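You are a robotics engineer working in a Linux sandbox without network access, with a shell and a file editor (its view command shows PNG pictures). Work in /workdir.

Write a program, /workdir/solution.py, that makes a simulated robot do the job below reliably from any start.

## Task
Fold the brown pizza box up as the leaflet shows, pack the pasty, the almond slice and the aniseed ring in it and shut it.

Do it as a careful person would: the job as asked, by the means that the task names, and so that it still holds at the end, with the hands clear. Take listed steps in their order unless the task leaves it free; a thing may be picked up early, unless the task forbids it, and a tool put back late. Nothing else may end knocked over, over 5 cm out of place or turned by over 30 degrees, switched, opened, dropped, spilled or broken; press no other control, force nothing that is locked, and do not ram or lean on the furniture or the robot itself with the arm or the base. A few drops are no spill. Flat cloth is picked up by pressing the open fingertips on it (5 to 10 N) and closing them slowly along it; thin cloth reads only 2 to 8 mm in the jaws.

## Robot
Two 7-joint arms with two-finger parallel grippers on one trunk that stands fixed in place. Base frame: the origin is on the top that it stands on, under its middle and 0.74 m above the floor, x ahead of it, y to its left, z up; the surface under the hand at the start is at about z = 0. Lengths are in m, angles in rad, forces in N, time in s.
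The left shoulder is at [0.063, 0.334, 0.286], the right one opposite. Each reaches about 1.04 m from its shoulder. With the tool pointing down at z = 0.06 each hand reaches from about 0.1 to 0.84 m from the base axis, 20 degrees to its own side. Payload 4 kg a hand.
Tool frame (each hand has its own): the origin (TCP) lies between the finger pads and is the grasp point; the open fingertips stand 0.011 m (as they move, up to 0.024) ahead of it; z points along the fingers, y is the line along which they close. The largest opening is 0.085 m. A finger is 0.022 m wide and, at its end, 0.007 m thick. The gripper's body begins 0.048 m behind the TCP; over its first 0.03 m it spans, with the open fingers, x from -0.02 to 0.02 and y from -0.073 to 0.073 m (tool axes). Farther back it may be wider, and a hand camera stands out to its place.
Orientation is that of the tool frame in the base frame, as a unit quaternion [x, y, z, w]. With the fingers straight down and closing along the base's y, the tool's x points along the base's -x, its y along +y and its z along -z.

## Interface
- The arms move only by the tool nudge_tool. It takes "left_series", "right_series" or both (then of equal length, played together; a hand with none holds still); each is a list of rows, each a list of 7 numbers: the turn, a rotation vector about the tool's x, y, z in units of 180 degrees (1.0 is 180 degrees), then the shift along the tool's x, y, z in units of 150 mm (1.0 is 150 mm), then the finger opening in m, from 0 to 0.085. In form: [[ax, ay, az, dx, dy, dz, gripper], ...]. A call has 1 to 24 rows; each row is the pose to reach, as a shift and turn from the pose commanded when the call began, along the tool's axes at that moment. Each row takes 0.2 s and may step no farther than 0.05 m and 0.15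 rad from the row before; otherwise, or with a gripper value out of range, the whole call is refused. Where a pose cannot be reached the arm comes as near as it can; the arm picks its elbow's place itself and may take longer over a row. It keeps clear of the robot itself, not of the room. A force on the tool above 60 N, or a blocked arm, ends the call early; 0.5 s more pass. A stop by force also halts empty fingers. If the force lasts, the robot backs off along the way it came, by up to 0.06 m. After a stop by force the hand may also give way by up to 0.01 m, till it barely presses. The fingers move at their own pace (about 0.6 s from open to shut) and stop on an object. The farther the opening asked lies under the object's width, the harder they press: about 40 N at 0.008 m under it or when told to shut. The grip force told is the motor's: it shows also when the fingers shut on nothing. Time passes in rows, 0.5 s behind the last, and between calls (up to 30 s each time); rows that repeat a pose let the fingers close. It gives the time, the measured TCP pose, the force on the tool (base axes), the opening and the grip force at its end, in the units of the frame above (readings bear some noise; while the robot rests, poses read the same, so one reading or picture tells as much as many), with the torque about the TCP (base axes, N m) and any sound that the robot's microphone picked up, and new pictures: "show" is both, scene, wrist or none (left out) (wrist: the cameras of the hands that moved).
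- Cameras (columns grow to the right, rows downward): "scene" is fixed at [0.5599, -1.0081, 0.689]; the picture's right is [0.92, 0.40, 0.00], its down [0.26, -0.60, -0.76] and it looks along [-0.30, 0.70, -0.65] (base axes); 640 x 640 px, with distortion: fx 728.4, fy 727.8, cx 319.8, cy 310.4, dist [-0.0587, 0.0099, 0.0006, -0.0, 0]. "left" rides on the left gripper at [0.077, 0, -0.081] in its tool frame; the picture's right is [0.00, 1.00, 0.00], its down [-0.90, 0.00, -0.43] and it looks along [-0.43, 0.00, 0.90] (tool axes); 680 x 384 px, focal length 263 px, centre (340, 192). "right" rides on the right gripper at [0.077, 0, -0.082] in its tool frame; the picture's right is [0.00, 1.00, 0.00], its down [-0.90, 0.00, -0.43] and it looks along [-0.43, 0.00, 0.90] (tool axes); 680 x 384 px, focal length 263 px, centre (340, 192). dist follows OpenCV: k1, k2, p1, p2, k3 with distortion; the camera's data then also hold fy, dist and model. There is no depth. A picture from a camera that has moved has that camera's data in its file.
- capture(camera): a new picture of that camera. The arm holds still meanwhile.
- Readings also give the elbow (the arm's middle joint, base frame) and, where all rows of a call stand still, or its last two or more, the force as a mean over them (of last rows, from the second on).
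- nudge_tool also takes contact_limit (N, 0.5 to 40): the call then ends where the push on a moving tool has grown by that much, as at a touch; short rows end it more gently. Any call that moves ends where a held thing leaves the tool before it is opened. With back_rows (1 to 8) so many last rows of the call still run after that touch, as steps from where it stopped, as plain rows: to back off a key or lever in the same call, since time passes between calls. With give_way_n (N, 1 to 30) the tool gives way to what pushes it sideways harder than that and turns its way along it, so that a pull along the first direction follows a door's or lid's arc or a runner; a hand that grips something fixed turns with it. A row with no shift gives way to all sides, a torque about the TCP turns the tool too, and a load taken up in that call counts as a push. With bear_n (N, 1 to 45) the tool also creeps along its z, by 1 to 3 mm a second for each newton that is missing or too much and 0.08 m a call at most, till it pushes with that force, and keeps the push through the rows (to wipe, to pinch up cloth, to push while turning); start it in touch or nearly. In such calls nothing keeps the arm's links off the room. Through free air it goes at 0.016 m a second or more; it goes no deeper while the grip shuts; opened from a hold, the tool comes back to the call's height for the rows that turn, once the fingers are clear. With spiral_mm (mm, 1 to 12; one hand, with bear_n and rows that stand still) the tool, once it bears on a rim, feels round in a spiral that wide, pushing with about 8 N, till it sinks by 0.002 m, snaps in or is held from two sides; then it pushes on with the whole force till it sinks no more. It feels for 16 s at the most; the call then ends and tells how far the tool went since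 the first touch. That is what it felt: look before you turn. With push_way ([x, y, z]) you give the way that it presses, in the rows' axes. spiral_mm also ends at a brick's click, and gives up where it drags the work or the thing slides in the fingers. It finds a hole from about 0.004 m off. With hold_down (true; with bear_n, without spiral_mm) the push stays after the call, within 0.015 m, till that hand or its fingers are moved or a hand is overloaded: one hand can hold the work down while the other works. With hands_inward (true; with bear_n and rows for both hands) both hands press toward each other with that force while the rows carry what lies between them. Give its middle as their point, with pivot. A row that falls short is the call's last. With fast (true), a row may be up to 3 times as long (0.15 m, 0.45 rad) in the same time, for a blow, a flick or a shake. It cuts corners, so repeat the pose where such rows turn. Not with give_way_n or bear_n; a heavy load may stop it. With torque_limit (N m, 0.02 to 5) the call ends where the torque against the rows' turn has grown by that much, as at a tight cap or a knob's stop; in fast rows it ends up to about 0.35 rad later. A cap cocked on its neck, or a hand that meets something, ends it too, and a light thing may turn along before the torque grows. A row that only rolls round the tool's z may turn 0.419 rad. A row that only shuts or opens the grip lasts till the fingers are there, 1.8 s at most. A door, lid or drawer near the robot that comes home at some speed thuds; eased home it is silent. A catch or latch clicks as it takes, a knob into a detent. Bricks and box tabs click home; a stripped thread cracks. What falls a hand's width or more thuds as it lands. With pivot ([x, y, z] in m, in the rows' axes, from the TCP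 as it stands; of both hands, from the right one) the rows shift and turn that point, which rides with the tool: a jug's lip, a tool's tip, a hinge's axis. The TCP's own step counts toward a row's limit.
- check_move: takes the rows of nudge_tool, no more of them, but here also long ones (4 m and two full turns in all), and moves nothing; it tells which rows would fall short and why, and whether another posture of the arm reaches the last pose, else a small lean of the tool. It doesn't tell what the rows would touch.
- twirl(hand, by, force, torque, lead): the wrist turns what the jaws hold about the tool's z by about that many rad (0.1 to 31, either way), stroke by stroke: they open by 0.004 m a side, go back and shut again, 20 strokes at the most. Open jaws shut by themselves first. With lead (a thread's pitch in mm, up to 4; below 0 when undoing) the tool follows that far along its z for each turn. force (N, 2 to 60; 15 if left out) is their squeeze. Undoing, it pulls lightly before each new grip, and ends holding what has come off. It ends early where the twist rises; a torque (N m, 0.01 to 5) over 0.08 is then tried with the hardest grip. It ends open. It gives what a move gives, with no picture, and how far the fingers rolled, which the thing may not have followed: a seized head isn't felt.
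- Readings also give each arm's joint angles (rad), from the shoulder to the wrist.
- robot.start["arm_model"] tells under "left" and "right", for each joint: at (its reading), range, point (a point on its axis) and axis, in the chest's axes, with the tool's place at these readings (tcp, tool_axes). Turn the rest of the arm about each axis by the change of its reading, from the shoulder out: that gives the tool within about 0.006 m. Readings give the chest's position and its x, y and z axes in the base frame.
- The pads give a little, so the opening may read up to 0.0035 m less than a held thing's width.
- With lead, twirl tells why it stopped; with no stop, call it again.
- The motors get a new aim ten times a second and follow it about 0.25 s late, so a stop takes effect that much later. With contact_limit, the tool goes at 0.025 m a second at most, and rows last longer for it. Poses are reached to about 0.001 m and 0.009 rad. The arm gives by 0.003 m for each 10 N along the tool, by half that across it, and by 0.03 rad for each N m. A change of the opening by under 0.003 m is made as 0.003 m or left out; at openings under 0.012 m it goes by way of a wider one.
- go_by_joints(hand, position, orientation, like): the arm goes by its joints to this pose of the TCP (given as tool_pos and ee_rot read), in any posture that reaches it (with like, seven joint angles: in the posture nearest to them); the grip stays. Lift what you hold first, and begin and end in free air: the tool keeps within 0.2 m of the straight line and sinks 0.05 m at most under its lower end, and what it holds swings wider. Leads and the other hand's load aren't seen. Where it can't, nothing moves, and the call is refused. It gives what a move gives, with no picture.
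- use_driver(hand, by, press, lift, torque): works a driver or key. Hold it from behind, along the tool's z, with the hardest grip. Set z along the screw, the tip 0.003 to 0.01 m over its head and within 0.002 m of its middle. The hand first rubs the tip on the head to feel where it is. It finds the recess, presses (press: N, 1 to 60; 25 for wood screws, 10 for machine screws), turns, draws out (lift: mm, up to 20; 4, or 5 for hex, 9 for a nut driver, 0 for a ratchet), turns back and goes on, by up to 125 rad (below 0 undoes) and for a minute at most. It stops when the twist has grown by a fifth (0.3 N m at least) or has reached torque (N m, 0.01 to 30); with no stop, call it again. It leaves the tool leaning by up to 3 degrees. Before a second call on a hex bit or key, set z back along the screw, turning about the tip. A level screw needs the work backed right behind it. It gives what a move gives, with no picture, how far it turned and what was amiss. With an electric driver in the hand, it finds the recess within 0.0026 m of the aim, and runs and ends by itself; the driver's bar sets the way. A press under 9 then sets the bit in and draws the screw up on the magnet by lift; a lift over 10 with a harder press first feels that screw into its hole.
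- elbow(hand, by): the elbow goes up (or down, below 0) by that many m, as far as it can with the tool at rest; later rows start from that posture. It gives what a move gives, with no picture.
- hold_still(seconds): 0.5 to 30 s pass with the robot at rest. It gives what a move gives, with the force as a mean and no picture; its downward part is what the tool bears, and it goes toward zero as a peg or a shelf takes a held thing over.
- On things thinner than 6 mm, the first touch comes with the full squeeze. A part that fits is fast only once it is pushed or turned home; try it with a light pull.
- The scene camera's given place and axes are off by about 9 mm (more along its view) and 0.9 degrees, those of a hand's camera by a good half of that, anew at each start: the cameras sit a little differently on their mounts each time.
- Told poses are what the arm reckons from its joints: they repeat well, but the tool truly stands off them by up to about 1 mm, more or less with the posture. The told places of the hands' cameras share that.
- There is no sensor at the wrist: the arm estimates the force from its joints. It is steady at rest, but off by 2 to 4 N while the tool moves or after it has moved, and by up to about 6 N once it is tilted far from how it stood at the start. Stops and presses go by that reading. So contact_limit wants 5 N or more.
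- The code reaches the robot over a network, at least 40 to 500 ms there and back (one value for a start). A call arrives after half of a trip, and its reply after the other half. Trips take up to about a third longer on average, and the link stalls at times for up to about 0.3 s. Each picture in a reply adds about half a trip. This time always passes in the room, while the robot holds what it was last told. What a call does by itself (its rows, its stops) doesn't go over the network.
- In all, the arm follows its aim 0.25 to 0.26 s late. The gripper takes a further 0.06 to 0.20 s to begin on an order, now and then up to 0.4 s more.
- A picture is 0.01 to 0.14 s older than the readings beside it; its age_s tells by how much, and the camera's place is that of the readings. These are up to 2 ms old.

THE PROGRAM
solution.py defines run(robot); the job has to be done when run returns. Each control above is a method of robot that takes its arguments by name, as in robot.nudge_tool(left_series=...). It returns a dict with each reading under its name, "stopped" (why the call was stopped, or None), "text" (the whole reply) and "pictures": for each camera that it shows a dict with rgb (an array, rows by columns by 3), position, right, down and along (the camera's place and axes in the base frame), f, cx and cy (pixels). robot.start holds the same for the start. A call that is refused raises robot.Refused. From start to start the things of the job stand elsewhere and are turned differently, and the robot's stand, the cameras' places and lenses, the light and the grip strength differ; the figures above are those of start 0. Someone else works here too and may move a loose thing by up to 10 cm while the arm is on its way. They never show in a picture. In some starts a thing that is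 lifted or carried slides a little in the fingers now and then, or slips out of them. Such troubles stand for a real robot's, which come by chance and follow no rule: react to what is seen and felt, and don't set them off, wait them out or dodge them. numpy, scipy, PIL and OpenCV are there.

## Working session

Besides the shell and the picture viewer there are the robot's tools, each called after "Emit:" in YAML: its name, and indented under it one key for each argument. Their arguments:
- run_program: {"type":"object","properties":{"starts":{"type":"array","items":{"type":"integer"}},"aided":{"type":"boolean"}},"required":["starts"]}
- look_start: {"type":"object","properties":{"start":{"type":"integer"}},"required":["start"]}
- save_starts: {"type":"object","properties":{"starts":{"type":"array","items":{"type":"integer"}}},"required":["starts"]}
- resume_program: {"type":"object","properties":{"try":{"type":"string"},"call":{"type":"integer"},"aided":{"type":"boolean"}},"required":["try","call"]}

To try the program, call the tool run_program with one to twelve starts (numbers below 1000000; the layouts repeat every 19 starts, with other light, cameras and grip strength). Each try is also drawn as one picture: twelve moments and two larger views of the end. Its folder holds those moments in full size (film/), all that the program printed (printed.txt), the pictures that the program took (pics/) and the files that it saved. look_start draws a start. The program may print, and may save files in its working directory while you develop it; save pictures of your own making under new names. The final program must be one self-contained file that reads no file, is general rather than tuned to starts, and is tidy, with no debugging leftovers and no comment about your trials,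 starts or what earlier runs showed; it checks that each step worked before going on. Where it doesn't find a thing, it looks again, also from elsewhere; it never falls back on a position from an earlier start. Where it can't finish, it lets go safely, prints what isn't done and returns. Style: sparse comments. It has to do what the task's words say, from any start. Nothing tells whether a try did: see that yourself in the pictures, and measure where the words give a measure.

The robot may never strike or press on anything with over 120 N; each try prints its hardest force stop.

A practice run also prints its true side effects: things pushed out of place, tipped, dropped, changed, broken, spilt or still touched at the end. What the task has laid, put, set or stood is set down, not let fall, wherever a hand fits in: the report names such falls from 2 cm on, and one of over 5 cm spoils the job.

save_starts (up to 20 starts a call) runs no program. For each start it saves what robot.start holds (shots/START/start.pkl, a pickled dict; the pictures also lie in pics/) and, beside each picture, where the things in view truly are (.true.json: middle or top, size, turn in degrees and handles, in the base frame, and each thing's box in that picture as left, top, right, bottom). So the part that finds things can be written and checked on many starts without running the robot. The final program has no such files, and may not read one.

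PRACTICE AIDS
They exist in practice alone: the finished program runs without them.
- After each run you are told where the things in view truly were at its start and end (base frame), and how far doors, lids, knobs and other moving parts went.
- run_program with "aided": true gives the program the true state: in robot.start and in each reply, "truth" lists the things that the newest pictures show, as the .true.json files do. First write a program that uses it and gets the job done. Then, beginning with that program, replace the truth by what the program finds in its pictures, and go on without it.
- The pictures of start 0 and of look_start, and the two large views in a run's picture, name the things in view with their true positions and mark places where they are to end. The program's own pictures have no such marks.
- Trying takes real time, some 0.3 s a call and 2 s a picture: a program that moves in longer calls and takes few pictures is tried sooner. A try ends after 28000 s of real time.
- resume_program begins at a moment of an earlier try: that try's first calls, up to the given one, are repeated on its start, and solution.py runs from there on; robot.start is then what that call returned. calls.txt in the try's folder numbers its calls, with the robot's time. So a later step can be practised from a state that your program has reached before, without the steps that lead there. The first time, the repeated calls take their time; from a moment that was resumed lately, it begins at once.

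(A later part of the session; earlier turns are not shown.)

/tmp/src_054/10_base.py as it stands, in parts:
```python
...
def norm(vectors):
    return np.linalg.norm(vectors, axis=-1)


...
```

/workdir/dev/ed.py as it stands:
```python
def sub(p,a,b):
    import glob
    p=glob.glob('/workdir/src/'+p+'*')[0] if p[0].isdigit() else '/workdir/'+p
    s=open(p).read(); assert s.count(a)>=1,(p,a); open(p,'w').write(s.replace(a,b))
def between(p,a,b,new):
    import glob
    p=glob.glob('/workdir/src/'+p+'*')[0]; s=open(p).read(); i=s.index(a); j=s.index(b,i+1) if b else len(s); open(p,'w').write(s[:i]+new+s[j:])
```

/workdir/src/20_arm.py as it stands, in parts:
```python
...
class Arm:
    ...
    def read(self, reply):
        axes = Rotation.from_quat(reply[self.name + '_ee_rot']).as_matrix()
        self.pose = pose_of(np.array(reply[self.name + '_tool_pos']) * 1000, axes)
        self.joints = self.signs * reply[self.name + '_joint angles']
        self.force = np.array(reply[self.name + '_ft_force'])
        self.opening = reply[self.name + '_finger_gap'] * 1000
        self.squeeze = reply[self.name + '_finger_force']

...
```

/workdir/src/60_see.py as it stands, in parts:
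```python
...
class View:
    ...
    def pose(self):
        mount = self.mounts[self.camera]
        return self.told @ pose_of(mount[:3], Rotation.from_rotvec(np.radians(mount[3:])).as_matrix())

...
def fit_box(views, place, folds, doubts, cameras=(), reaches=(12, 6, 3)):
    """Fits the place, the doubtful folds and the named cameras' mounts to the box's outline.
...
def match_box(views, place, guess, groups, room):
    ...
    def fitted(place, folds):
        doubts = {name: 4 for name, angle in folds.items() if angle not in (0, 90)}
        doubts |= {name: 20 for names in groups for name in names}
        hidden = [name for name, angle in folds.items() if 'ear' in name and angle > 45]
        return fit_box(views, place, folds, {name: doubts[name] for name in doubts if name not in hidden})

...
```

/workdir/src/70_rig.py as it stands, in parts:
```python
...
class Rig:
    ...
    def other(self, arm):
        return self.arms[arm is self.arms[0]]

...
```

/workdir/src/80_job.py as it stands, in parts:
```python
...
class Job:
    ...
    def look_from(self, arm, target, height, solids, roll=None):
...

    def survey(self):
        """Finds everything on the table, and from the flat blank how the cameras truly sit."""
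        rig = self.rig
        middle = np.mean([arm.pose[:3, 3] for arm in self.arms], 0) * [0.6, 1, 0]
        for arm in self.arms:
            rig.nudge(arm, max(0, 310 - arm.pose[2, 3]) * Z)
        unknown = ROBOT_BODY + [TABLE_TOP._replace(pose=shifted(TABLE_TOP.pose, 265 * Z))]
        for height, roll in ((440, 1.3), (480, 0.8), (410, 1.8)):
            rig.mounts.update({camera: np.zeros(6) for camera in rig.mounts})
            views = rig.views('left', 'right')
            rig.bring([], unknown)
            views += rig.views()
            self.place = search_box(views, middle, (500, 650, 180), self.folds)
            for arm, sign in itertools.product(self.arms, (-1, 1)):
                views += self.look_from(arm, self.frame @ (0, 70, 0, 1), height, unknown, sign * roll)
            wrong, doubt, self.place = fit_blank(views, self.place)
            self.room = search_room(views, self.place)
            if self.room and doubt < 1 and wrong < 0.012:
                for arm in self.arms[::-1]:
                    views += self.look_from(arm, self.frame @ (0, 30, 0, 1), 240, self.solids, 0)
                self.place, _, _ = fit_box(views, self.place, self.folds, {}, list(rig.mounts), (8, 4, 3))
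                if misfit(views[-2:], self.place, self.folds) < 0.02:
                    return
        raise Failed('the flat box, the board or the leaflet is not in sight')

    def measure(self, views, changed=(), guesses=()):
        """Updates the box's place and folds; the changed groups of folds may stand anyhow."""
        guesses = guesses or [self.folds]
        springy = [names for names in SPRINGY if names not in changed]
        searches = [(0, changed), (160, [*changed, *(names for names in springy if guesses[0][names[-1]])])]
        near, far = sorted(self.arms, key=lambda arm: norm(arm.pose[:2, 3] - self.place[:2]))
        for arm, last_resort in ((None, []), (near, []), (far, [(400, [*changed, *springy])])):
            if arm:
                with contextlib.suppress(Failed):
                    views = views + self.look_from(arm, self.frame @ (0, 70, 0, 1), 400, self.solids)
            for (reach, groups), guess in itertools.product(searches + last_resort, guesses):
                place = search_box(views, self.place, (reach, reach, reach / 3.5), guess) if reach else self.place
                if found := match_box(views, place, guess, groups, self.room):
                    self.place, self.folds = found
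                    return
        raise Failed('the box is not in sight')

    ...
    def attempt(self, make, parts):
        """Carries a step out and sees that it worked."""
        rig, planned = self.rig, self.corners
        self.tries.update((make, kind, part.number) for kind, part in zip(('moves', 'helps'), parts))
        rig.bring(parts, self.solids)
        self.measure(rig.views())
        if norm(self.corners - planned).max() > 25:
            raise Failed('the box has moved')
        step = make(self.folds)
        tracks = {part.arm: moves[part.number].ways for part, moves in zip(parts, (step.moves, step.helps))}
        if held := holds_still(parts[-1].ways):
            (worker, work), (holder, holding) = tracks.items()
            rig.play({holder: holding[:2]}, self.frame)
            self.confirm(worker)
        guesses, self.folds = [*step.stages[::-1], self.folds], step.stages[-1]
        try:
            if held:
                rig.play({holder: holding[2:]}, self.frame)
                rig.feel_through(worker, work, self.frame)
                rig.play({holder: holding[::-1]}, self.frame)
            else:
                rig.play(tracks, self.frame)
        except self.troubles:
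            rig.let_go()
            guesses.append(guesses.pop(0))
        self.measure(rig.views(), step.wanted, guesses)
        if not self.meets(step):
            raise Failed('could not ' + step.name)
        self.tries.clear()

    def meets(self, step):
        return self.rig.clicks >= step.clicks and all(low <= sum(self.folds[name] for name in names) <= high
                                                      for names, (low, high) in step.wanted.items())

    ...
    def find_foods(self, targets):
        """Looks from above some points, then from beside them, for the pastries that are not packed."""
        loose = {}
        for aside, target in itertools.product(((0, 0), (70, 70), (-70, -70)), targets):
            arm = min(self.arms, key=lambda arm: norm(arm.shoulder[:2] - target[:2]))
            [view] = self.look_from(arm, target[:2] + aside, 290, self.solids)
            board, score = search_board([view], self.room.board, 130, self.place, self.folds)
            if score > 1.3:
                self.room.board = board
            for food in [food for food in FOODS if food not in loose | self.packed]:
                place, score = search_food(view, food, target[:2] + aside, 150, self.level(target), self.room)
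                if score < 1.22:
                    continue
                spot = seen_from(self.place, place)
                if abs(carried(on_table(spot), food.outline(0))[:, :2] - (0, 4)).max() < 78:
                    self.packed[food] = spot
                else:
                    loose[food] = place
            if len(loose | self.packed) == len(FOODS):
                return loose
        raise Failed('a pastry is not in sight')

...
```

```bash
cd /workdir; cat src/40_moves.py
```

```text
# ---------------------------------------------------------------- moves, in the box's frame

Way = namedtuple('Way', 'pose gap force at pause check', defaults=[np.zeros(3), np.zeros(3), 0, None])
Move = namedtuple('Move', 'ways merit')
EASY = 24


def touch(at, axes, gap=0, spot=(0, 0), force=(0, 0, 0), pause=0):
    """A waypoint: a spot of the fingertips is at a point and pushes there with a force."""
    at = np.array(at, float)
    pose = pose_of(at - axes @ [*spot, tip_length(gap)], axes)
    return Way(pose, gap, np.array(force, float), at, pause)


def felt(way):
    """The waypoints that follow are shifted to where this touch truly is."""
    return way._replace(check='touch')


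def enforced(way):
    """The waypoints that follow make up for what the hand falls short here."""
    return way._replace(check='place')


def squeezed(way):
    """The fingers shut here for as long as the card gives, and have to press it flat."""
    return way._replace(check='grip', gap=0)


def unhindered(way):
    """The move has failed if anything holds the hand back here."""
    return way._replace(check='free')


def moved(way, frame):
    return way._replace(pose=frame @ way.pose, force=frame[:3, :3] @ way.force,
                        at=carried(frame, way.at[None])[0])


def corner(axes, toward, thickness=7):
    """The spot of the shut fingers that stands out farthest in a direction."""
    return np.sign(np.round(toward @ axes[:, :2], 3)) * [11, thickness]


def pad(axes, side, distance):
    """The lowest spot of a fingertip at a distance from the hand's middle."""
    return corner(axes, -Z)[0], np.sign(side @ axes[:, 1]) * distance


def hold(at, axes, force):
    spot, clear = corner(axes, -Z), 9 + 0.4 * max(0, at[1] - 110)
    return ([touch((*at, z), axes, 0, spot) for z in (max(75, clear + 25), clear, 9)]
            + [touch((*at, 2.5), axes, 0, spot, part * force) for part in (0, 0.3, 0.65, 1)])


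def holds(middle, spread, force):
    return [Move(hold(middle + spread * ray(toward), down(toward + roll, tilt, toward), force), EASY)
            for toward in range(0, 360, 30) for tilt in (20, 38) for roll in (180, 0, 90, -90)]


def edge_finger(name, gap, along, roll, lean):
    """Makes the waypoints of an open finger's pad from its distance to a crease and its height."""
    outward = PANELS[name].outward
    heading = np.degrees(np.arctan2(outward[1], outward[0]))
    hinge = PANELS[name].hinge + along * abs(np.cross(Z, outward))

    def finger(where, force=(0, 0), tilt=5, pause=0):
        axes = down(heading + roll, tilt, heading) @ turn(Y, lean)
        return touch(hinge + where[0] * outward + where[1] * Z, axes, gap, pad(axes, outward, gap / 2),
                     force[0] * outward + force[1] * Z, pause)

    return finger


def lift_edge(finger, width, push, top, clear=65):
    """Lifts a flat panel by pressing on its edge, so that it stays off the table."""
    def lifting(angle, pause=0):
        force = -push * ray(angle) + min(210, 16 * angle) / width * ray(angle + 90)
        return finger(width * ray(angle) + (0, 0.3), force, pause=pause)

    return [finger((width + 10, clear)), finger((width + 8, 8)), felt(finger((width + 7, 0), (0, -7))),
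            finger((width + 6, 0), (0, -1)), finger((width + 1, 0), (0, -1)), finger((width, 0), (-7, -1)),
            *[felt(finger((width, 0), (-push, 0)))] * 2,
            *(lifting(top * part) for part in (0.08, 0.2, 0.35, 0.5, 0.67, 0.83)), lifting(top, 1)]


def crease(name, width, along, roll, lean, top, last_push, pause):
    """Lifts a panel and bends it past upright, since it springs back."""
    finger = edge_finger(name, 60, along, roll, lean)
    clear = 105 if PANELS[name].parent == 'lid' else 65

    def pushing(angle):
        return finger((width * cos(angle) + 1.4 * sin(angle), max(0.5, width * (sin(angle) - 0.25))),
                      (-7.5, 0))

    def bending(angle, push, pause=0):
        return finger((width - 8) * ray(angle) + 1.4 * ray(angle - 90) + (0, 1.4),
                      push * ray(angle + 90), 0, pause)

    return [*lift_edge(finger, width, 15, 50, clear),
            finger((width, 21)), finger((width + 9, 10)), finger((width + 7, 0.5)),
            *map(pushing, (15, 30, 44, 56, 70, 85)),
            *(bending(angle, 8.5) for angle in range(95, top - 10, 13)),
            bending(top - 6, (8.5 + last_push) / 2), enforced(bending(top, last_push)),
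            bending(top, last_push, pause), bending(top - 15, 4), bending(min(110, top - 20), 2),
            finger((20, 28), tilt=0), finger((20, clear), tilt=0)]


def creases(name, width, spots, *bend):
    return [Move(crease(name, width, along, roll, lean, *bend), EASY - 0.7 * abs(lean))
            for lean in (0, 12, -12, 24, -24) for along in spots for roll in (90, -90)]


def tuck_ear(side, end, axes):
    """The shut fingers swing an ear of an upright side inward."""
    fingers = np.array([(x, y, -z) for z in range(0, 36, 5) for x in (-11, 11)
                        for y in np.array([-1, 1]) * min(12, 7 + z / 2)]) @ axes.T
    height = 10 - fingers[:, 2].min()
    fingers = fingers[fingers[:, 2] + height < 36]

    def swung(angle, outside=0, above=0, pause=0):
        along = np.array([-side * sin(angle), end * cos(angle), 0])
        ahead = np.array([-side * cos(angle), -end * sin(angle), 0])
        leading = special.softmax(fingers @ ahead / 2) @ fingers
        at = (side * (HALF_WIDTH + outside), end * 88.2, height + above) + (33 - leading @ along) * along
        return touch(at - (1.4 + (fingers @ ahead).max()) * ahead, axes, pause=pause)

    return [swung(0, 36, 50), swung(0, 36), *map(swung, range(0, 150, 21)), unhindered(swung(150)),
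            swung(150, pause=4.5), swung(110), swung(80), swung(70, 0, 50)]


def ear_tucks(side, end):
    """An ear that is pushed at its top digs in below, so the wrist had better not lead."""
    leans = [(0, 0)] + [(tilt, toward) for tilt in (12, 25) for toward in range(0, 360, 45)]
    return [Move(tuck_ear(side, end, down(roll, tilt, toward)),
                 EASY - 0.25 * tilt - 9 * (tilt * ray(toward) @ (2 * side, end) < 0))
            for tilt, toward in leans for roll in (90, -90, 0, 180)]


def front_point(wall, roll, length):
    """A point on the outside of the inner wall, as distance to the front and height."""
    rim = min(max(roll / 2, roll - 11), np.interp(roll, [150, 180], [97, 90]))
    return ((HALF_DEPTH, 1.4) + WALL * ray(wall) + RIM * ray(wall + rim)
            + length * ray(wall + roll) + 1.4 * ray(wall + roll - 90))


def raise_front(roll, lean):
    """Creases the rim a little, to get a pad behind the edge, and by that pushes the front wall up."""
    finger, width = edge_finger('rim', 45, 0, roll, lean), RIM + 35

    def pushing(wall, rim, pause=0):
        x, z = WALL * ray(wall) + width * ray(wall + rim)
        return finger((x - WALL, max(0.5, z - 10)), (-4, 0), pause=pause)

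    return [*lift_edge(finger, width, 15, 48),
            finger((width, 22)), finger((width + 9, 10)), finger((width + 7, 0.5)),
            *(pushing(*folds) for folds in ((0, 14), (3, 24), (6, 35), (11, 44), (22, 46), (34, 46),
                                            (46, 44), (58, 42), (68, 40, 1))),
            finger((10, 50)), finger((35, 45)), finger((55, 70))]


def roll_front(wall, roll, camera_side, lean):
    """Stands the raised front wall up and rolls the inner wall over the ears, down to its slots."""
    def finger(where, distance, gap, tilt, force=(0, 0), pause=0):
        axes = down(camera_side, tilt, -90) @ turn(Y, lean)
        return touch((0, -where[0], where[1]), axes, gap, pad(axes, Y, distance),
                     (0, -force[0], force[1]), pause)

    def knuckle(where, gap=0, force=(0, 0)):
        return finger(where, gap / 2 + 7, gap, np.interp(roll, [55, 90], [12, -14]), force)

    def pinching(roll):
        where, tilt = front_point(90, roll, 23.5), np.interp(roll, [110, 180], [15, 0])
        gap = (np.interp(roll, [68, 103], [103, 93]) - where[0]) / cos(tilt)
        return finger(where, gap / 2, gap, tilt, (0, -7 * sin(roll)))

    def cupping(wall, gap=70, push=3, back=0):
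        where = (HALF_DEPTH, 1.4) + 34 * ray(wall) + 1.4 * ray(wall - 90) + back * ray(60)
        return finger(where, -gap / 2, gap, 30, push * ray(wall + 90))

    def astride(height, gap, push=0, pause=0):
        return finger((93, height), -gap / 2, gap, 0, (0, -push), pause)

    arc, bent = np.linspace(wall - 25, 90, 7), max(55, roll)
    if roll < 80:
        ways = [knuckle((178, 75)), knuckle((176, front_point(arc[0], roll, 22)[1])),
                *(knuckle(front_point(angle, roll, 22), 0, 3 * ray(angle + 110)) for angle in arc),
                *(knuckle(front_point(92, bent, 28), gap, 5 * ray(182 + bent)) for gap in range(0, 37, 4))]
    else:
        ways = [cupping(arc[0], push=0, back=75), cupping(arc[0], push=0), *map(cupping, arc[1:]),
                *(cupping(92, gap) for gap in (62, 54, 48, 42, 36))]
    return [*ways, *(pinching(angle) for angle in (68, 80, 90, 100, 110, 125, 140, 150) if angle > bent),
            astride(14, 24, 5, 0.2), astride(11, 28, 7, 0.4), astride(4.5, 28, 13, 0.6), astride(5, 24, 4),
            squeezed(astride(5, 15, pause=2)), finger((87, 6), 0, 30, 0, pause=0.6),
            finger((98, 8), 0, 60, 0, pause=0.6), finger((98, 80), 0, 60, 0)]


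def press_rim(axes):
    """Pushes the rolled wall down until its tabs click into the floor."""
    spot = corner(axes, -Z) / 2
    return [touch((0, -86.5, z), axes, 0, spot, -push * Z, pause) for z, push, pause in (
        (75, 0, 0), (46, 0, 0), (41, 5, 0.5), (41, 12, 0.3), (41, 22, 0.3), (41, 35, 4),
        (41, 15, 0), (41, 0, 0), (100, 0, 0))]


def lid_point(wall, lid, length, inward=0):
    """A point of the lid, at a length from its crease and some way toward its inner face."""
    return np.array([0, *((HALF_DEPTH, 1.4) + WALL * ray(wall) + length * ray(wall + lid)
                          + inward * ray(wall + lid + 90))])


def prise_lid(along, roll, lean):
    """Lifts the flat lid by its edge, so that it stays far enough up for the fingers."""
    finger, width = edge_finger('lid', 50, along, roll, lean), LID + FLAP
    return [*lift_edge(finger, width, 10, 42),
            *(finger(width * ray(angle), -push * ray(angle)) for angle, push in ((34, 9), (26, 7), (18, 5))),
            finger((width + 8, 55)), finger((width + 8, 110))]


def raise_lid(wall, lid, end, camera_side, lean, pause):
    """Stands the lid up by its end, then pushes the back wall upright from behind."""
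    def tilted(tilt):
        return turn(X, -tilt) @ turn(Y, lean) @ down(camera_side)

    def lifting(wall, lid, push=0, beyond=0, above=0):
        axes = tilted(np.interp(wall + lid, [30, 80], [20, 44]))
        under = np.interp(wall + lid, [20, 55], [22, 38]) * axes[:, 2]
        at = lid_point(wall, lid, end, -1.4) + under + (0, beyond, above)
        return touch(at, axes, 0, corner(axes, -Y, 12), (0, *-push * ray(wall + lid)))

    def behind(wall, lid, length, push=0, pause=0):
        axes = tilted(44)
        return touch(lid_point(wall, lid, length, -1.4), axes, 0, corner(axes, -Y),
                     (0, *push * ray(wall + 100)), pause)

    return [lifting(wall, lid, 0, 20, 50), lifting(wall, lid, 0, 20), lifting(wall, lid, 2),
            *(lifting(*folds) for folds in np.linspace((wall, lid, 3), (12, 62, 0), 8)[1:]),
            behind(8, 77, end - 42), behind(6, 79, 90), behind(8, 72, 25),
            behind(20, 66, 22, 3), behind(35, 58, 20, 5), behind(50, 52, 20, 5), behind(65, 48, 20, 5),
            behind(78, 46, 20, 5), behind(93, 44, 20, 6, pause),
            behind(70, 40, 20), behind(50, 35, 20), behind(30, 30, 20), behind(10, 35, 50),
            touch((0, 270, 150), tilted(25))]


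def lay_back(wall, lid, axes):
    """Presses the raised lid down to the table again."""
    def pressing(part, length=178, above=1.4, pause=0):
        return touch(lid_point(wall * part, lid * part, length, above), axes, 0, corner(axes, Y),
                     pause=pause)

    return [pressing(1, 240, 25), pressing(1, 178, 25), *map(pressing, (1, 0.8, 0.6, 0.4, 0.2)),
            pressing(0.1, pause=2), pressing(0.3), pressing(0.3, 178, 60)]


def carry_lid(side, wall, lid, wing, camera_side, tilt):
    """One hand's half of bringing the lid forward with its wings pressed in."""
    def on_wing(wall, lid, wing, push=0, outside=0, above=0):
        axes = (turn(X, tilt + np.interp(wall + lid, [95, 122], [0, 30])) @ turn(Y, 16 * side)
                @ down(camera_side))
        at = lid_point(wall, lid, 141, 24 * sin(wing)) + (side * (83.4 + 28 * cos(wing) + outside), 0, above)
        return touch(at, axes, 0, corner(axes, -side * X), -side * push * X)

    return [on_wing(wall, lid, wing, 0, 25, 60), on_wing(wall, lid, wing, 0, 20),
            *(on_wing(wall, lid, *tuck) for tuck in np.linspace((wing, 0), (92, 7), 6)),
            *(on_wing(*folds, 92, 7) for folds in np.linspace((wall, lid), (58, 37), 5)[1:]),
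            *(on_wing(*folds, 92, 7) for folds in ((67, 42), (76, 46), (83, 50), (90, 55), (90, 60))),
            on_wing(90, 60, 90, 4), on_wing(90, 60, 85, 0, 3), on_wing(90, 60, 85, 0, 25, 20)]


def press_lid(axes):
    def pressing(lid, push=0, pause=0):
        return touch(lid_point(90, lid, 128, -1.4), axes, 0, corner(axes, -Z), -push * Z, pause)

    return [touch((0, -5, 165), axes), *map(pressing, (55, 65, 75, 82)), pressing(90, 2),
            pressing(90, 10, 7), pressing(90), pressing(80), touch((0, -30, 150), axes)]


def carry_food(start, via, end, twist, lean, level, width, gap):
    """Down to a pastry, easing any close neighbour aside, and low over the wall; in the base frame."""
    def hand(at, height, gap=width, pause=0):
        return touch((*at[:2], height + 11 * sin(abs(lean))), down(at[2]) @ turn(Y, lean), gap, pause=pause)

    via, end = np.r_[via[:2], start[2] + 0.7 * twist], np.r_[end[:2], start[2] + twist]
    clear = max(gap, width + 12)
    return [hand(start, 75, gap), hand(start, level + 28, gap), hand(start, level + 15, gap),
            hand(start, level + 15, min(85, width + 30), 0.4), hand(start, level + 17, clear, 0.4),
            hand(start, level + 3)._replace(gap=clear),
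            *(hand(at, 51) for at in [*np.linspace(start, via, 9), *np.linspace(via, end, 4)[1:]]),
            hand(end, CARD + 4), hand(end, 75)]


def grip_wall(at, axes):
    spot = corner(axes, -Z)[0], 0
    return [touch((*at, 70), axes, 24, spot), touch((*at, 16), axes, 24, spot)]
```

```bash
cd /workdir; for r in 053_start3 054_start6 054_start7 054_start8 054_start11 054_start12 054_start16; do echo == $r; grep -A9 "STEP lead the wings" runs/$r/trace.txt | grep -v STEP | cut -c1-200; done; cat dev/trace.py
```

```text
== 053_start3
#441 934s     pre [ 338.1 -381.6   82.3] err[ 0.8 -0.6 -0.8] bw=43(45) lid=29(27) rw=53 lw=52
#446 943s     True [ 340.7 -383.    82.1] err[ 0.5 -1.2 -0.3] bw=86(84) lid=58(65) rw=83(87) lw=87
#452 956s     pre [ 341.9 -382.4   82.2] err[ 1.6 -0.7 -0.2] bw=83(84) lid=67(65) rw=81(87) lw=85(87)
#457 968s     True [ 340.6 -382.6   82.3] err[ 0.4 -0.6 -0.2] bw=91 lid=88(91) lw=78(87)
== 054_start6
#486 937s     pre [ 367.1 -367.2  -65.8] err[0.3 1.2 0.3] bw=45 lid=27 rw=53 lw=52
#491 945s     True [ 366.1 -367.2  -65.8] err[-0.4  0.7  0. ] bw=87 lid=62(64) rw=97(86) lw=87
#497 956s     pre [ 364.8 -366.6  -66. ] err[-1.7  1.4 -0. ] bw=85 lid=65 rw=103(86) lw=92(87)
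#502 968s     True [ 364.6 -367.1  -65.9] err[-1.4  1.1  0.1] bw=90 lid=90 rw=103(87)
== 054_start7
#469 1132s   look right 400
#473 1146s   look left 400
#477 1164s   EXC in measure Failed('the box is not in sight')
#477 1164s   EXC in attempt Failed('the box is not in sight')
#481 1186s     pre [ 375.2 -389.5  666.3] err[-1.3 -0.7 -0.1] bw=43(45) lid=31(29) rw=50 lw=49
#481 1186s     False [ 375.2 -389.5  666.3] err[-1.3 -0.7 -0.1] bw=43(45) lid=31(29) rw=50 lw=49
#488 1198s   look right 400
#492 1213s   look left 400
#496 1230s   EXC in measure Failed('the box is not in sight')
#496 1230s   EXC in attempt Failed('the box is not in sight')
#500 1252s     pre [ 375.1 -389.3  666.3] err[-1.3 -0.5 -0.1] bw=44(45) lid=31(29) rw=50 lw=49
#500 1252s     False [ 375.1 -389.3  666.3] err[-1.3 -0.5 -0.1] bw=44(45) lid=31(29) rw=50 lw=49
#500 1252s SLIDE
#513 1290s     pre [ 269.3 -270.1  666.5] err[-1.7 -1.1  0.4] bw=42(45) lid=33(29) rw=48 lw=48
#513 1290s     [ 269.3 -270.1  666.5] err[-1.7 -1.1  0.4] 
#521 1304s   look right 400
#525 1320s   look left 400
#529 1337s   EXC in measure Failed('the box is not in sight')
#529 1337s   EXC in attempt Failed('the box is not in sight')
#533 1358s   look left 400
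#536 1369s   look right 400
#539 1383s   EXC in measure Failed('the box is not in sight')
== 054_start8
#459 950s     pre [ 370.7 -344.    86.2] err[ 0.2 -0.4 -0.2] bw=42(44) lid=28(25) rw=55(51) lw=46(49)
#464 958s     True [ 372.3 -344.9   86.9] err[-0.2 -0.4 -0.2] bw=88(86) lid=62 rw=84(87) lw=87
#470 969s     pre [ 372.8 -343.9   87. ] err[ 0.3  0.6 -0.1] bw=84 lid=65(63) rw=84(87) lw=87
#475 982s     True [ 372.3 -344.1   87.1] err[-0.2  0.1 -0. ] bw=91 lid=89(91)
== 054_start11
#478 1030s     pre [ 251.2 -266.6  -55.3] err[-0.2  0.3 -0.3] bw=47 lid=25 rw=53(51) lw=51
#483 1039s     True [ 249.2 -266.5  -54.7] err[-0.5  0.   0. ] bw=85 lid=65 rw=87 lw=82(87)
#489 1052s     pre [ 249.5 -266.4  -54.7] err[-0.2  0.1  0. ] bw=85 lid=64 rw=84(86) lw=84(87)
#494 1065s     True [ 249.1 -266.1  -54.6] err[-0.6  0.2 -0. ] bw=90 lid=89(92) rw=79(87)
== 054_start12
#423 931s     pre [ 373.5 -335.5   83.4] err[ 0.2  0.5 -0.3] bw=45 lid=26 rw=53(52) lw=51
#428 940s     True [ 374.5 -336.    82.6] err[ 0.1 -1.  -0.4] bw=88 lid=60(62) rw=81(87) lw=91(87)
#434 953s     pre [ 374.4 -335.4   82.8] err[ 0.2 -0.4 -0.2] bw=87 lid=62 rw=81(87) lw=91(87)
#439 966s     True [ 374.1 -335.6   82.9] err[-0.1 -0.6 -0.2] bw=91 lid=88(91)
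== 054_start16
#543 1316s     pre [ 220.4 -195.8  -33.6] err[0.4 0.2 0.1] bw=45 lid=30 rw=48(51) lw=47(51)
#548 1324s     True [ 218.  -198.6  -33.4] err[ 0.  -0.1 -0.1] bw=86(83) lid=62(66) rw=107(87) lw=92(87)
#554 1335s     pre [ 217.9 -199.1  -33.3] err[-0.1 -0.6  0. ] bw=85(83) lid=64(66) rw=113(87) lw=91(87)
#559 1347s     True [ 217.5 -198.6  -33.1] err[-0.5 -0.1  0.2] bw=92 lid=87(92) rw=112(87)


# ======== development tracing (not part of the final program)
import pickle as _pk, traceback as _tb
np.set_printoptions(precision=1, suppress=True, linewidth=220)
_SH={'inner wall':'iw','rim':'wt','front wall':'fw','right front ear':'rfe','left front ear':'lfe','right back ear':'rbe','left back ear':'lbe','right side':'rs','left side':'ls','back wall':'bw','lid':'lid','flap':'flap','right wing':'rw','left wing':'lw','right tab':'rt','left tab':'lt'}
_TN={'wall top':'rim','lid flap':'flap','right lid wing':'right wing','left lid wing':'left wing'}
class _Spy:
    def __init__(s, robot):
        s.r=robot; s.start=robot.start; s.Refused=robot.Refused; s.log=[]; s.n=0; s.t=0; s.truth={}; s.lines=[]; s.snaps=[]; s.pics=0
    def __getattr__(s, name):
        def call(**kw):
            s.n+=1
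            try: r=getattr(s.r,name)(**kw)
            except s.Refused as e: s.say('REFUSED',name,e); raise
            s.t=r.get('t',s.t); s.pics+=name=='capture'
            tr={_TN.get(n:=t['name'].replace('brown pizza box ',''),n):t|{'n':s.n} for t in r.get('truth',[])}; s.truth.update(tr)
            s.log.append({k:v for k,v in r.items() if k not in('pictures','truth')}|{'call':name,'kw':kw,'n':s.n,'truth':tr})
            ex=[l for l in r['text'].split('\n') if any(k in l for k in ('stopped','reach','heard'))]
            if ex: s.say('  !',*[l[:150] for l in ex])
            return r
        return call
    def say(s,*a):
        s.lines.append(f'#{s.n} {s.t:.0f}s '+' '.join(map(str,a))); open('trace.txt','w').write('\n'.join(s.lines)+'\n')
    def true_place(s):
        P={'right side':(86.5,0),'left side':(-86.5,0),'front wall':(0,-91.5),'back wall':(0,91.5)}; fresh={n:t for n,t in s.truth.items() if t['n']>s.n-4}
        A=[complex(*v) for n,v in P.items() if n in fresh]; Q=[complex(*fresh[n]['pivot'][:2])*1e3 for n in P if n in fresh]
        if len(A)<2: return None,fresh
        A=np.array(A);Q=np.array(Q); a=np.angle(np.sum((Q-Q.mean())*np.conj(A-A.mean()))); o=Q.mean()-A.mean()*np.exp(1j*a)
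        return np.array([o.real,o.imag,np.degrees(a)]),fresh
def _state(job,names=()):
    s=job.rig.robot; p,fresh=s.true_place()
    return f"{job.place} err{wrap(job.place-p) if p is not None else ''} "+' '.join(f"{_SH[n]}={a:.0f}"+(f"({fresh[n]['now']:.0f})" if n in fresh and abs(fresh[n]['now']-a)>1.5 else '') for n,a in job.folds.items() if n in names or n in fresh and abs(fresh[n]['now']-a)>7)
def _wrap(name,before=None,after=None):
    f=getattr(Job,name)
    def g(job,*a,**k):
        if before: before(job,*a,**k)
        try: r=f(job,*a,**k)
        except Exception as e: job.rig.robot.say('  EXC in',name,repr(e)[:200]); raise
        if after: after(job,r,*a,**k)
        return r
    setattr(Job,name,g)
def _snap(job,tag,**more):
    s=job.rig.robot
    s.snaps.append(dict(tag=tag,n=s.n,pics=s.pics,place=job.place.tolist(),folds={k:float(v) for k,v in job.folds.items()},mounts={k:v.tolist() for k,v in job.rig.mounts.items()},room=[job.room.table.tolist(),job.room.board.tolist(),job.room.leaflet.tolist()],clicks=job.rig.clicks,true=s.true_place(),**more))
    _pk.dump((s.log,s.snaps),open('log.pkl','wb'))
def _way(p): w=p.ways[len(p.ways)//2]; z=w.pose[:3,2]; return f"{p.arm.name[0]}:at{p.ways[0].at[:2].round()} tilt{np.degrees(np.arccos(-z[2])):.0f}@{np.degrees(np.arctan2(-z[1],-z[0])):.0f} cam{np.degrees(np.arctan2(w.pose[1,0],w.pose[0,0])):.0f}"
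_wrap('survey',after=lambda j,r:(j.rig.robot.say('SURVEY',_state(j),'board',j.room.board,'leaflet',j.room.leaflet,*j.rig.mounts.values()),_snap(j,'survey')))
_wrap('choose',before=lambda j,g:_snap(j,'choose',left=[[m(j.folds).name for m in x] for x in g]))
_wrap('attempt',before=lambda j,m,parts:j.rig.robot.say('STEP',m(j.folds).name,*map(_way,parts)),after=None)
_wrap('meets',after=lambda j,r,st:j.rig.robot.say('   ',r,_state(j,sum(st.wanted,()))))
_wrap('confirm');_wrap('carry')
_wrap('slide',before=lambda j,*a:j.rig.robot.say('SLIDE'),after=lambda j,r,*a:j.rig.robot.say('   ',_state(j)))
_wrap('measure',before=lambda j,v,names=(),g=():_snap(j,'measure',views=len(v),names=list(names),guesses=list(g)),after=lambda j,r,v,names=(),g=():(_snap(j,'measured'),not names and j.folds['lid']+j.folds['back wall']>40 and j.rig.robot.say('    pre',_state(j,('back wall','lid','right wing','left wing')))))
_wrap('look_from',before=lambda j,arm,t,h,*a:j.room and any(j.folds.values()) and j.rig.robot.say('  look',arm.name,h))
_sf=search_food
def search_food(v,food,*a):
    R=r,sc=_sf(v,food,*a); t=_SPY[0].truth.get(food.name)
    _SPY[0].lines[-1]+=f" {food.name[:3]}{sc:.2f}"+('' if sc<1 else f"e{r[:2]-np.array(t['centre'][:2])*1e3}" if t else f'{r.round()}')
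    return R
_wrap('pack',before=lambda j:(_snap(j,'pack'),j.rig.robot.say('PACK')))
_SPY=[]
_gg=Rig.grip_gently
def _g(r,arm,w): _gg(r,arm,w); r.robot.say(f'   grip {arm.gap:.1f} {arm.squeeze}')
Rig.grip_gently=_g
_vw=Rig.views
def _v(r,*c):
    V=_vw(r,*c)
    for v,l in zip(V,r.robot.log[-len(V):]): l['told']=v.told
    return V
Rig.views=_v
_ft=Rig.play
def _p(r,tracks,frame=np.eye(4),**k):
    _ft(r,tracks,frame,**k)
    for arm,w in tracks.items():
        if w[-1].check=='grip': r.robot.lines[-1]+=f' g{arm.opening:.1f}'
        elif w[-1].check=='free': r.robot.lines[-1]+=f' f{norm(arm.force):.0f}'
        elif w[-1].check:
            way=moved(w[-1],frame); al=way.force/norm(way.force); r.robot.lines[-1]+=f" [{((arm.pose@np.linalg.inv(way.pose)@[*way.at,1])[:3]-way.at)@al:.1f} {-arm.force@al:.0f}N]"
Rig.play=_p
_nt=Rig.note
def _n(r,reply):
    _nt(r,reply); r.robot.log[-1]['aims']={a.name:(a.aim,a.gap) for a in r.arms}; return reply
Rig.note=_n
_run=run
def run(robot):
    spy=_Spy(robot); _SPY.append(spy)
    try: _run(spy)
    except Exception: spy.say(_tb.format_exc()[-700:])
    _pk.dump((spy.log,spy.snaps),open('log.pkl','wb'))
```

```bash
cd /workdir; cat > /tmp/e.py <<'EOF'
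exec(open('/workdir/dev/ed.py').read())
sub('60',"""        hidden = [name for name, angle in folds.items() if 'ear' in name and angle > 45]
        return fit_box(views, place, folds, {name: doubts[name] for name in doubts if name not in hidden})""",
"""        tucked = [name for name, angle in folds.items() if 'ear' in name and angle > 45 or 'wing' in name and angle > 70]
        return fit_box(views, place, folds, {name: doubts[name] for name in doubts if name not in tucked})""")
sub('80',"""    def survey(self):""","""    def nearest(self, point):
        return min(self.arms, key=lambda arm: norm(arm.shoulder[:2] - point[:2]))

    def overview(self, arm):
        with contextlib.suppress(Failed):
            return self.look_from(arm, self.frame @ (0, 70, 0, 1), 400, self.solids) + self.rig.views('scene')
        return self.rig.views()

    def survey(self):""")
sub('80',"""        near, far = sorted(self.arms, key=lambda arm: norm(arm.pose[:2, 3] - self.place[:2]))
        for arm, last_resort in ((None, []), (near, []), (far, [(400, [*changed, *springy])])):
            if arm:
                with contextlib.suppress(Failed):
                    views = views + self.look_from(arm, self.frame @ (0, 70, 0, 1), 400, self.solids)
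""","""        near = self.nearest(self.place)
        for arm, last_resort in ((None, []), (near, []), (self.rig.other(near), [(400, [*changed, *springy])])):
            if arm:
                views = views + self.overview(arm)
""")
sub('80',"""        self.measure(rig.views(), step.wanted, guesses)
        if not self.meets(step):
""","""        self.measure(rig.views(), step.wanted, guesses)
        if not self.meets(step):
            self.measure(self.overview(self.nearest(self.place)), step.wanted, guesses)
        if not self.meets(step):
""")
sub('80',"""            arm = min(self.arms, key=lambda arm: norm(arm.shoulder[:2] - target[:2]))
            [view] = self.look_from(arm, target[:2] + aside, 290, self.solids)""","""            [view] = self.look_from(self.nearest(target), target[:2] + aside, 290, self.solids)""")
EOF
python /tmp/e.py; cat dev/resume.py dev/x3.py dev/x4.py; cat dev/v0.py; grep -v "^$" runs/054_start17/trace.txt | sed -n '14,40p' | cut -c1-220
```

```text
# resume.py RUN CALL xfile : builds solution.py with restore(robot)->job at that call
exec(open('/workdir/dev/v0.py').read())
import os
log,snaps,_=runlog(sys.argv[1]); n=int(sys.argv[2]); s=[s for s in snaps if s['n']<=n][-1]
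d=glob.glob(f'/workdir/runs/{sys.argv[1]}*')[0]; st=pickle.load(open(f"/workdir/shots/{int(d.split('start')[-1])%19}/start.pkl",'rb'))
arms=[Arm(h,st) for h in('left','right')]
for l in log:
    if l['n']>n or l['call']=='capture': continue
    last=l
    for a in arms:
        a.read(l); k=l['kw']
        if 'aims' in l: a.aim,a.gap=l['aims'][a.name]; continue
        if l['call']=='go_by_joints' and k['hand']==a.name: a.aim=pose_of(np.array(k['position'])*1e3,Rotation.from_quat(k['orientation']).as_matrix())
        if a.name+'_series' in k: r=np.array(k[a.name+'_series'][-1]); a.aim=a.aim@pose_of(r[3:6]*150,Rotation.from_rotvec(r[:3]*np.pi).as_matrix()); a.gap=r[6]*1e3
        if l['stopped']: a.aim=a.pose
J=lambda x: json.loads(json.dumps(x,default=lambda o:o.tolist()))
left=[x for x in snaps if x['n']<=n and 'left' in x][-1]['left']
state=J(dict({k:s[k] for k in('place','folds','mounts','room','clicks','tag')},left=left,n=n,aims={a.name:(a.aim,a.gap) for a in arms},start={k:v for k,v in last.items() if k.startswith(('left_','right_','chest'))}|{'arm_model':st['arm_model']}))
open('/tmp/restore.py','w').write(f'''

_S={state!r}
def restore(robot):
    robot.start=_S['start']; robot.n=_S['n']; job=Job(robot); job.place=np.array(_S['place']); job.folds|=_S['folds']; job.room=Room(*map(np.array,_S['room']))
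    job.rig.mounts.update({{k:np.array(v) for k,v in _S['mounts'].items()}}); job.rig.clicks=_S['clicks']
    for a in job.arms: a.aim,a.gap=np.array(_S['aims'][a.name][0]),_S['aims'][a.name][1]
    robot.say('RESUME'); return job
def rest_of(job,groups):
    L=[x for x in _S['left'] if 'lead' not in x[0] and 'shut' not in x[0]]; g=[list(x) for x in groups[len(groups)-len(L):]]; g[0]=[m for m in g[0] if m(job.folds).name in L[0]]; return g
def show(job,arm,tag=''):
    s=job.rig.robot; R=job.frame[:3,:3]
    s.say(tag,(arm.pose[:3,3]+tip_length(arm.opening)*arm.pose[:3,2]-job.frame[:3,3])@R,'F',arm.force@R,f'g{{arm.opening:.1f}}/{{arm.squeeze:.0f}}',' '.join(f"{{_SH[k]}}={{t['now']:.0f}}" for k,t in s.truth.items() if k in _WATCH and t['n']==s.n))
''')
os.system('sh /workdir/dev/build.sh /tmp/restore.py '+' '.join(sys.argv[3:]))
def run(robot):
    job=restore(robot)
    try:
        if 'lead' not in _S['left'][0][0] and 'shut' not in _S['left'][0][0]:
            if _S['tag']!='pack': job.fold(rest_of(job,FOLDING))
            job.pack()
        job.shut()
    finally: job.leave()
_WATCH=('front wall','rim','inner wall')
class Done(Exception): pass
def run(robot):
    job=restore(robot); rig=job.rig; n=[0]; play=rig.play; ft=rig.feel_through; cut=[1]
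    job.attempt(*job.choose(FOLDING[2:]))
    def feel(arm,ways,frame):
        def slow(tracks,frame=np.eye(4),**k):
            for w in tracks[arm]:
                play({arm:[w]},frame); n[0]+=1
                if n[0]>6 and n[0]%2: show(job,arm,f'{w.at[1:]}')
        n[0]=0
        if cut: cut.pop(); ways=ways[:25]+ways[-1:]
        rig.play=slow
        try: ft(arm,ways,frame)
        finally: rig.play=play
    rig.feel_through=feel
    job.fold(FOLDING[3:5])
import sys,pickle,time,glob,json
sys.path.insert(0,'/workdir/dev')
exec(''.join(open(f).read() for f in sorted(glob.glob('/workdir/src/*.py'))))
from maps import T
np.set_printoptions(precision=2,suppress=True,linewidth=200)
def pl(t): return np.array([t['centre'][0]*1e3,t['centre'][1]*1e3,t['yaw']])
def mounts0(): return {k:np.zeros(6) for k in ('left','right','scene')}
def loadview(f,M,S=[]):
    j=json.load(open(f[:-4]+'.json')); j['rgb']=cv2.imread(f)[...,::-1]; v=View(f.split('_')[-1][:-4],j,M,ROBOT_BODY+S); v.rgb=j['rgb']; v.f=f; return v
def draw(v,place,folds,k=2):
    im=cv2.resize(v.rgb[...,::-1],None,fx=k,fy=k,interpolation=cv2.INTER_CUBIC)
    for c in box_corners(folds).values(): cv2.polylines(im,[np.int32(16*((v.pixels(carried(on_table(place),c[len(c)//2:]))+.5)*k-.5))],1,(0,255,0),1,cv2.LINE_AA,4)
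    return im
ARMS=[Arm(h,pickle.load(open('/workdir/shots/0/start.pkl','rb'))) for h in ('left','right')]
def runlog(run):
    d=glob.glob(f'/workdir/runs/{run}*')[0] if '_' not in run else '/workdir/runs/'+run
    log,snaps=pickle.load(open(d+'/log.pkl','rb')); caps=[l for l in log if l['call']=='capture']; F=sorted(glob.glob(d+'/pics/*.png'),key=lambda f:int(f.split('/')[-1].split('_')[0]))[-len(caps):]
    def views(a,b,M):
        V=[]
        for f,c in zip(F[a:b],caps[a:b]):
            for l in [l for l in log[:c['n']] if 'left_joint angles' in l and l['n']<c['n']][-1:]:
                for arm in ARMS: arm.read(l)
            V.append(loadview(f,M,[s for arm in ARMS for s in arm.solids]))
        for v,l in zip(V,caps[a:b]): v.told=l['told']; v.n=l['n']; v.truth=l['truth']
        return V
    return log,snaps,views
def unsnap(s): return np.array(s['place']),s['folds'],{k:np.array(v) for k,v in s['mounts'].items()},Room(np.float64(cv2.boxPoints(cv2.minAreaRect(np.float32(s['room'][0])))),*map(np.array,s['room'][1:]))
#150 372s SLIDE
#164 420s     [255.3 306.5 325.5] err[ 0.  -1.3 -0. ] 
#164 420s STEP turn in the left back ear l:at[-135.  113.] tilt25@90 cam180 r:at[25.  0.] tilt20@-0 cam90 f4
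#182 451s     True [254.9 307.2 325.6] err[-0.3 -0.5  0.1] lbe=86
#182 451s STEP fold up the front wall r:at[   0. -182.] tilt5@-90 cam0 l:at[ 0. 50.] tilt38@90 cam180 [-0.9 7N] [2.3 14N] [0.7 16N]
#201 484s     True [256.  306.4 325.3] err[ 0.8 -1.8 -0.2] fw=33(38)
#201 484s STEP roll in the front wall r:at[   0. -178.] tilt12@-90 cam0 l:at[ 0. 50.] tilt38@90 cam180 g21.6 g21.1
#221 517s     False [254.2 304.3 325.6] err[ 0.5 -1.4  0.1] fw=54(51)
#221 517s   EXC in attempt Failed('could not roll in the front wall')
#226 522s STEP roll in the front wall r:at[   0. -178.] tilt14@90 cam0 l:at[-12.  43.] tilt38@120 cam120 g36.7 g36.7
#247 564s     False [253.6 304.4 325.6] err[ 0.1 -1.4 -0.1] fw=47(44)
#247 564s   EXC in attempt Failed('could not roll in the front wall')
#253 569s STEP roll in the front wall r:at[   0. -178.] tilt17@54 cam-2 l:at[-12.  43.] tilt38@120 cam120 g35.5 g35.5
#274 606s     False [252.2 305.  325.6] err[-1.3 -1.  -0.2] fw=48(45)
#274 606s   EXC in attempt Failed('could not roll in the front wall')
#280 611s STEP roll in the front wall r:at[   0. -178.] tilt17@54 cam178 l:at[ 0. 50.] tilt38@90 cam90 g36.7 g36.7
#301 657s     False [254.  305.3 325.6] err[ 0.5 -0.7 -0.1] fw=44
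#301 657s   EXC in attempt Failed('could not roll in the front wall')
#307 662s STEP roll in the front wall r:at[   0. -178.] tilt14@90 cam180 l:at[ 0. 50.] tilt38@90 cam90 g36.7 g36.7
#328 695s     False [253.  305.4 325.6] err[-0.5 -0.6 -0.2] fw=46(44)
#328 695s   EXC in attempt Failed('could not roll in the front wall')
```

```bash
cd /workdir; cat dev/dry.py dev/sall.py; (OMP_NUM_THREADS=1 timeout 560 python dev/dry.py 10 > /tmp/dry10.txt 2>&1 &) ; OMP_NUM_THREADS=1 timeout 500 python dev/mr.py 054_start5:471 054_start13:454 054_start13:468 054_start5:527 | cut -c1-250
```

```text
exec(open('/workdir/dev/an5.py').read().split("if __name__")[0])
class Rb:
    class Refused(Exception): pass
def dry(s,run=None):
    r=Rb(); r.start=pickle.load(open(f'/workdir/shots/{s}/start.pkl','rb')); job=Job(r); _,job.place,job.room=setup(s); rig=job.rig; out=[f'{s} {job.place}']
    R=sorted(glob.glob(f'/workdir/rooms/{s}.pkl'))
    if R: job.room=Room(pickle.load(open(R[0],'rb')),job.room.board,job.room.leaflet)
    def setj(a,j): a.joints=j; a.pose=a.aim=a.links(j)[2]
    for a in job.arms: setj(a,a.rests[0])
    def play(tracks,frame=np.eye(4),**k):
        for a,ways in tracks.items(): setj(a,a.follow(a.joints,[frame@w.pose for w in ways])[-1]); a.gap=a.opening=ways[-1].gap
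    rig.play=play; rig.swing=setj; rig.views=lambda *a:[]; rig.feel_through=lambda a,w,f:play({a:w},f); job.measure=lambda *a:None; rig.grip_gently=lambda *a:None
    at,sl=job.attempt,job.slide
    def attempt(make,parts):
        st=make(job.folds); rig.clicks=max(rig.clicks,st.clicks); job.meets=lambda s:True; at(make,parts); out.append(''.join(w[0] for w in st.name.split()[-3:])+parts[0].arm.name[0].upper()+(str(LEAST[0]) if LEAST[0]<13 else '')); return True
    job.confirm=lambda a:None
    def slide(*p):
        job.measure=lambda *a:out.append(f'->{job.place}'); sl(*p); job.measure=lambda *a:None
    job.attempt,job.slide=attempt,slide; t0=time.time(); d=T(s)
    try:
        job.fold(FOLDING)
        for food in FOODS:
            p=pl(d[food.name]); globals()['search_food']=lambda *a:(p,2); job.carry(food,{f:pl(d[f.name]) for f in FOODS if f not in job.packed}); job.packed[food]=np.r_[food.slot,0]; out.append(food.name[:3])
        job.fold(SHUTTING)
    except Failed as e: out.append('FAIL '+str(e))
    print(*out,f'{time.time()-t0:.0f}s',flush=True); return job
LEAST=[0]; _ps=plan_step
def plan_step(*a): LEAST[0]=a[-1]; return _ps(*a)
if __name__=='__main__':
    for s in map(int,sys.argv[1:]): dry(s)
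# redo the survey fits of runs offline; per-camera misfit
exec(open('/workdir/dev/v0.py').read())
np.set_printoptions(precision=1)
for run in sys.argv[1:]:
    log,snaps,rv=runlog(run); s=snaps[0]; place,folds,M0,room=unsnap(s); M=mounts0(); views=rv(0,s['pics'],M)[-11:]
    wrong,doubt,p=fit_blank(views[:-2],place); p,_,_=fit_box(views,p,folds,{},list(M),(8,4,3)); sc=[v for v in views if v.camera=='scene'][0]
    last=[x for x in snaps if x['tag']=='measured' and x['true'][0] is not None][-1]; lv=[v for v in rv(last['pics']-5,last['pics'],M) if v.camera=='scene'][-1]
    tf=last['folds']|{k:t['now'] for k,t in last['true'][1].items() if k in folds}
    print(run,wrap(p-s['true'][0]),M['scene'],M0['scene'],f"{misfit([sc],p,folds,room):.3f} {len(outline_marks(sc,p,folds,3))} | {misfit([lv],last['true'][0],tf,room):.3f} {len(outline_marks(lv,last['true'][0],tf,3))}",flush=True)
054_start5:471 471 3 True [ 353.22 -339.06   52.67] doubt 0.17 misfit 0.000 0.000 [0.0, 0.002, 0.0]
   true [ 352.91 -338.4    53.21] {'right back ear': (84, 89), 'flap': (101, 94)}
054_start13:454 454 3 True [ 353.13 -355.53   47.  ] doubt 0.17 misfit 0.000 0.000 [0.0, 0.0, 0.003]
   true [ 354.58 -357.65   47.31] {'rim': (90, 87), 'right back ear': (86, 89), 'flap': (102, 95), 'lid': (54, 62)}
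054_start13:468 468 3 True [ 355.53 -377.62   41.56] doubt 0.19 misfit 0.000 0.000 [0.0, 0.0, 0.001]
   true [ 356.  -378.5   42.5] {'rim': (90, 87), 'back wall': (25, 42), 'lid': (39, 25), 'left wing': (71, 58)}
054_start5:527 527 3 True [ 348.08 -347.54   59.17] doubt 0.16 misfit 0.000 0.000 [inf, 0.0, 0.0]
   true [ 347.   -347.5    59.48] {'right wing': (92, 87), 'lid': (84, 91), 'left wing': (95, 87), 'flap': (100, 93)}
```

```bash
cd /workdir; OMP_NUM_THREADS=1 timeout 570 python dev/sall.py 054_start2 054_start7 054_start9 054_start10 054_start17 054_start5; cat /tmp/dry10.txt
```

```text
054_start2 [ 0.2 -1.2 -0. ] [ -4.6   3.2 -10.6   0.9   0.8  -1.1] [ -4.7   2.6 -10.9   0.9   0.9  -1.1] 0.000 252 | 0.000 381
054_start7 [-0.4  0.1 -0.1] [-1.8  5.1  2.7 -0.5  0.8 -0.2] [-1.6  4.8  2.3 -0.5  0.8 -0.2] 0.000 220 | 0.000 277
054_start9 [-0.1 -0.5 -0.2] [-1.8 -3.5  6.3  0.5 -0.3 -0.2] [-2.6 -4.7  5.7  0.4 -0.2 -0.2] 0.000 156 | 0.000 212
054_start10 [ 0.  -0.4 -0. ] [ 0.6 -0.2 -3.7  1.4 -0.2  0.5] [-0.2 -0.2 -3.3  1.4 -0.1  0.6] 0.000 201 | 0.001 213
054_start17 [0.5 0.  0.1] [  5.1   7.3 -10.    0.9   1.1  -0.4] [ 7.2  7.6 -9.9  0.9  1.  -0.4] 0.000 104 | 0.000 273
054_start5 [ 1.  -0.   0.1] [ 4.1  1.4 -0.9  0.4  0.3 -0.5] [ 4.   1.2 -1.   0.4  0.3 -0.5] 0.000 283 | 0.000 428
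```

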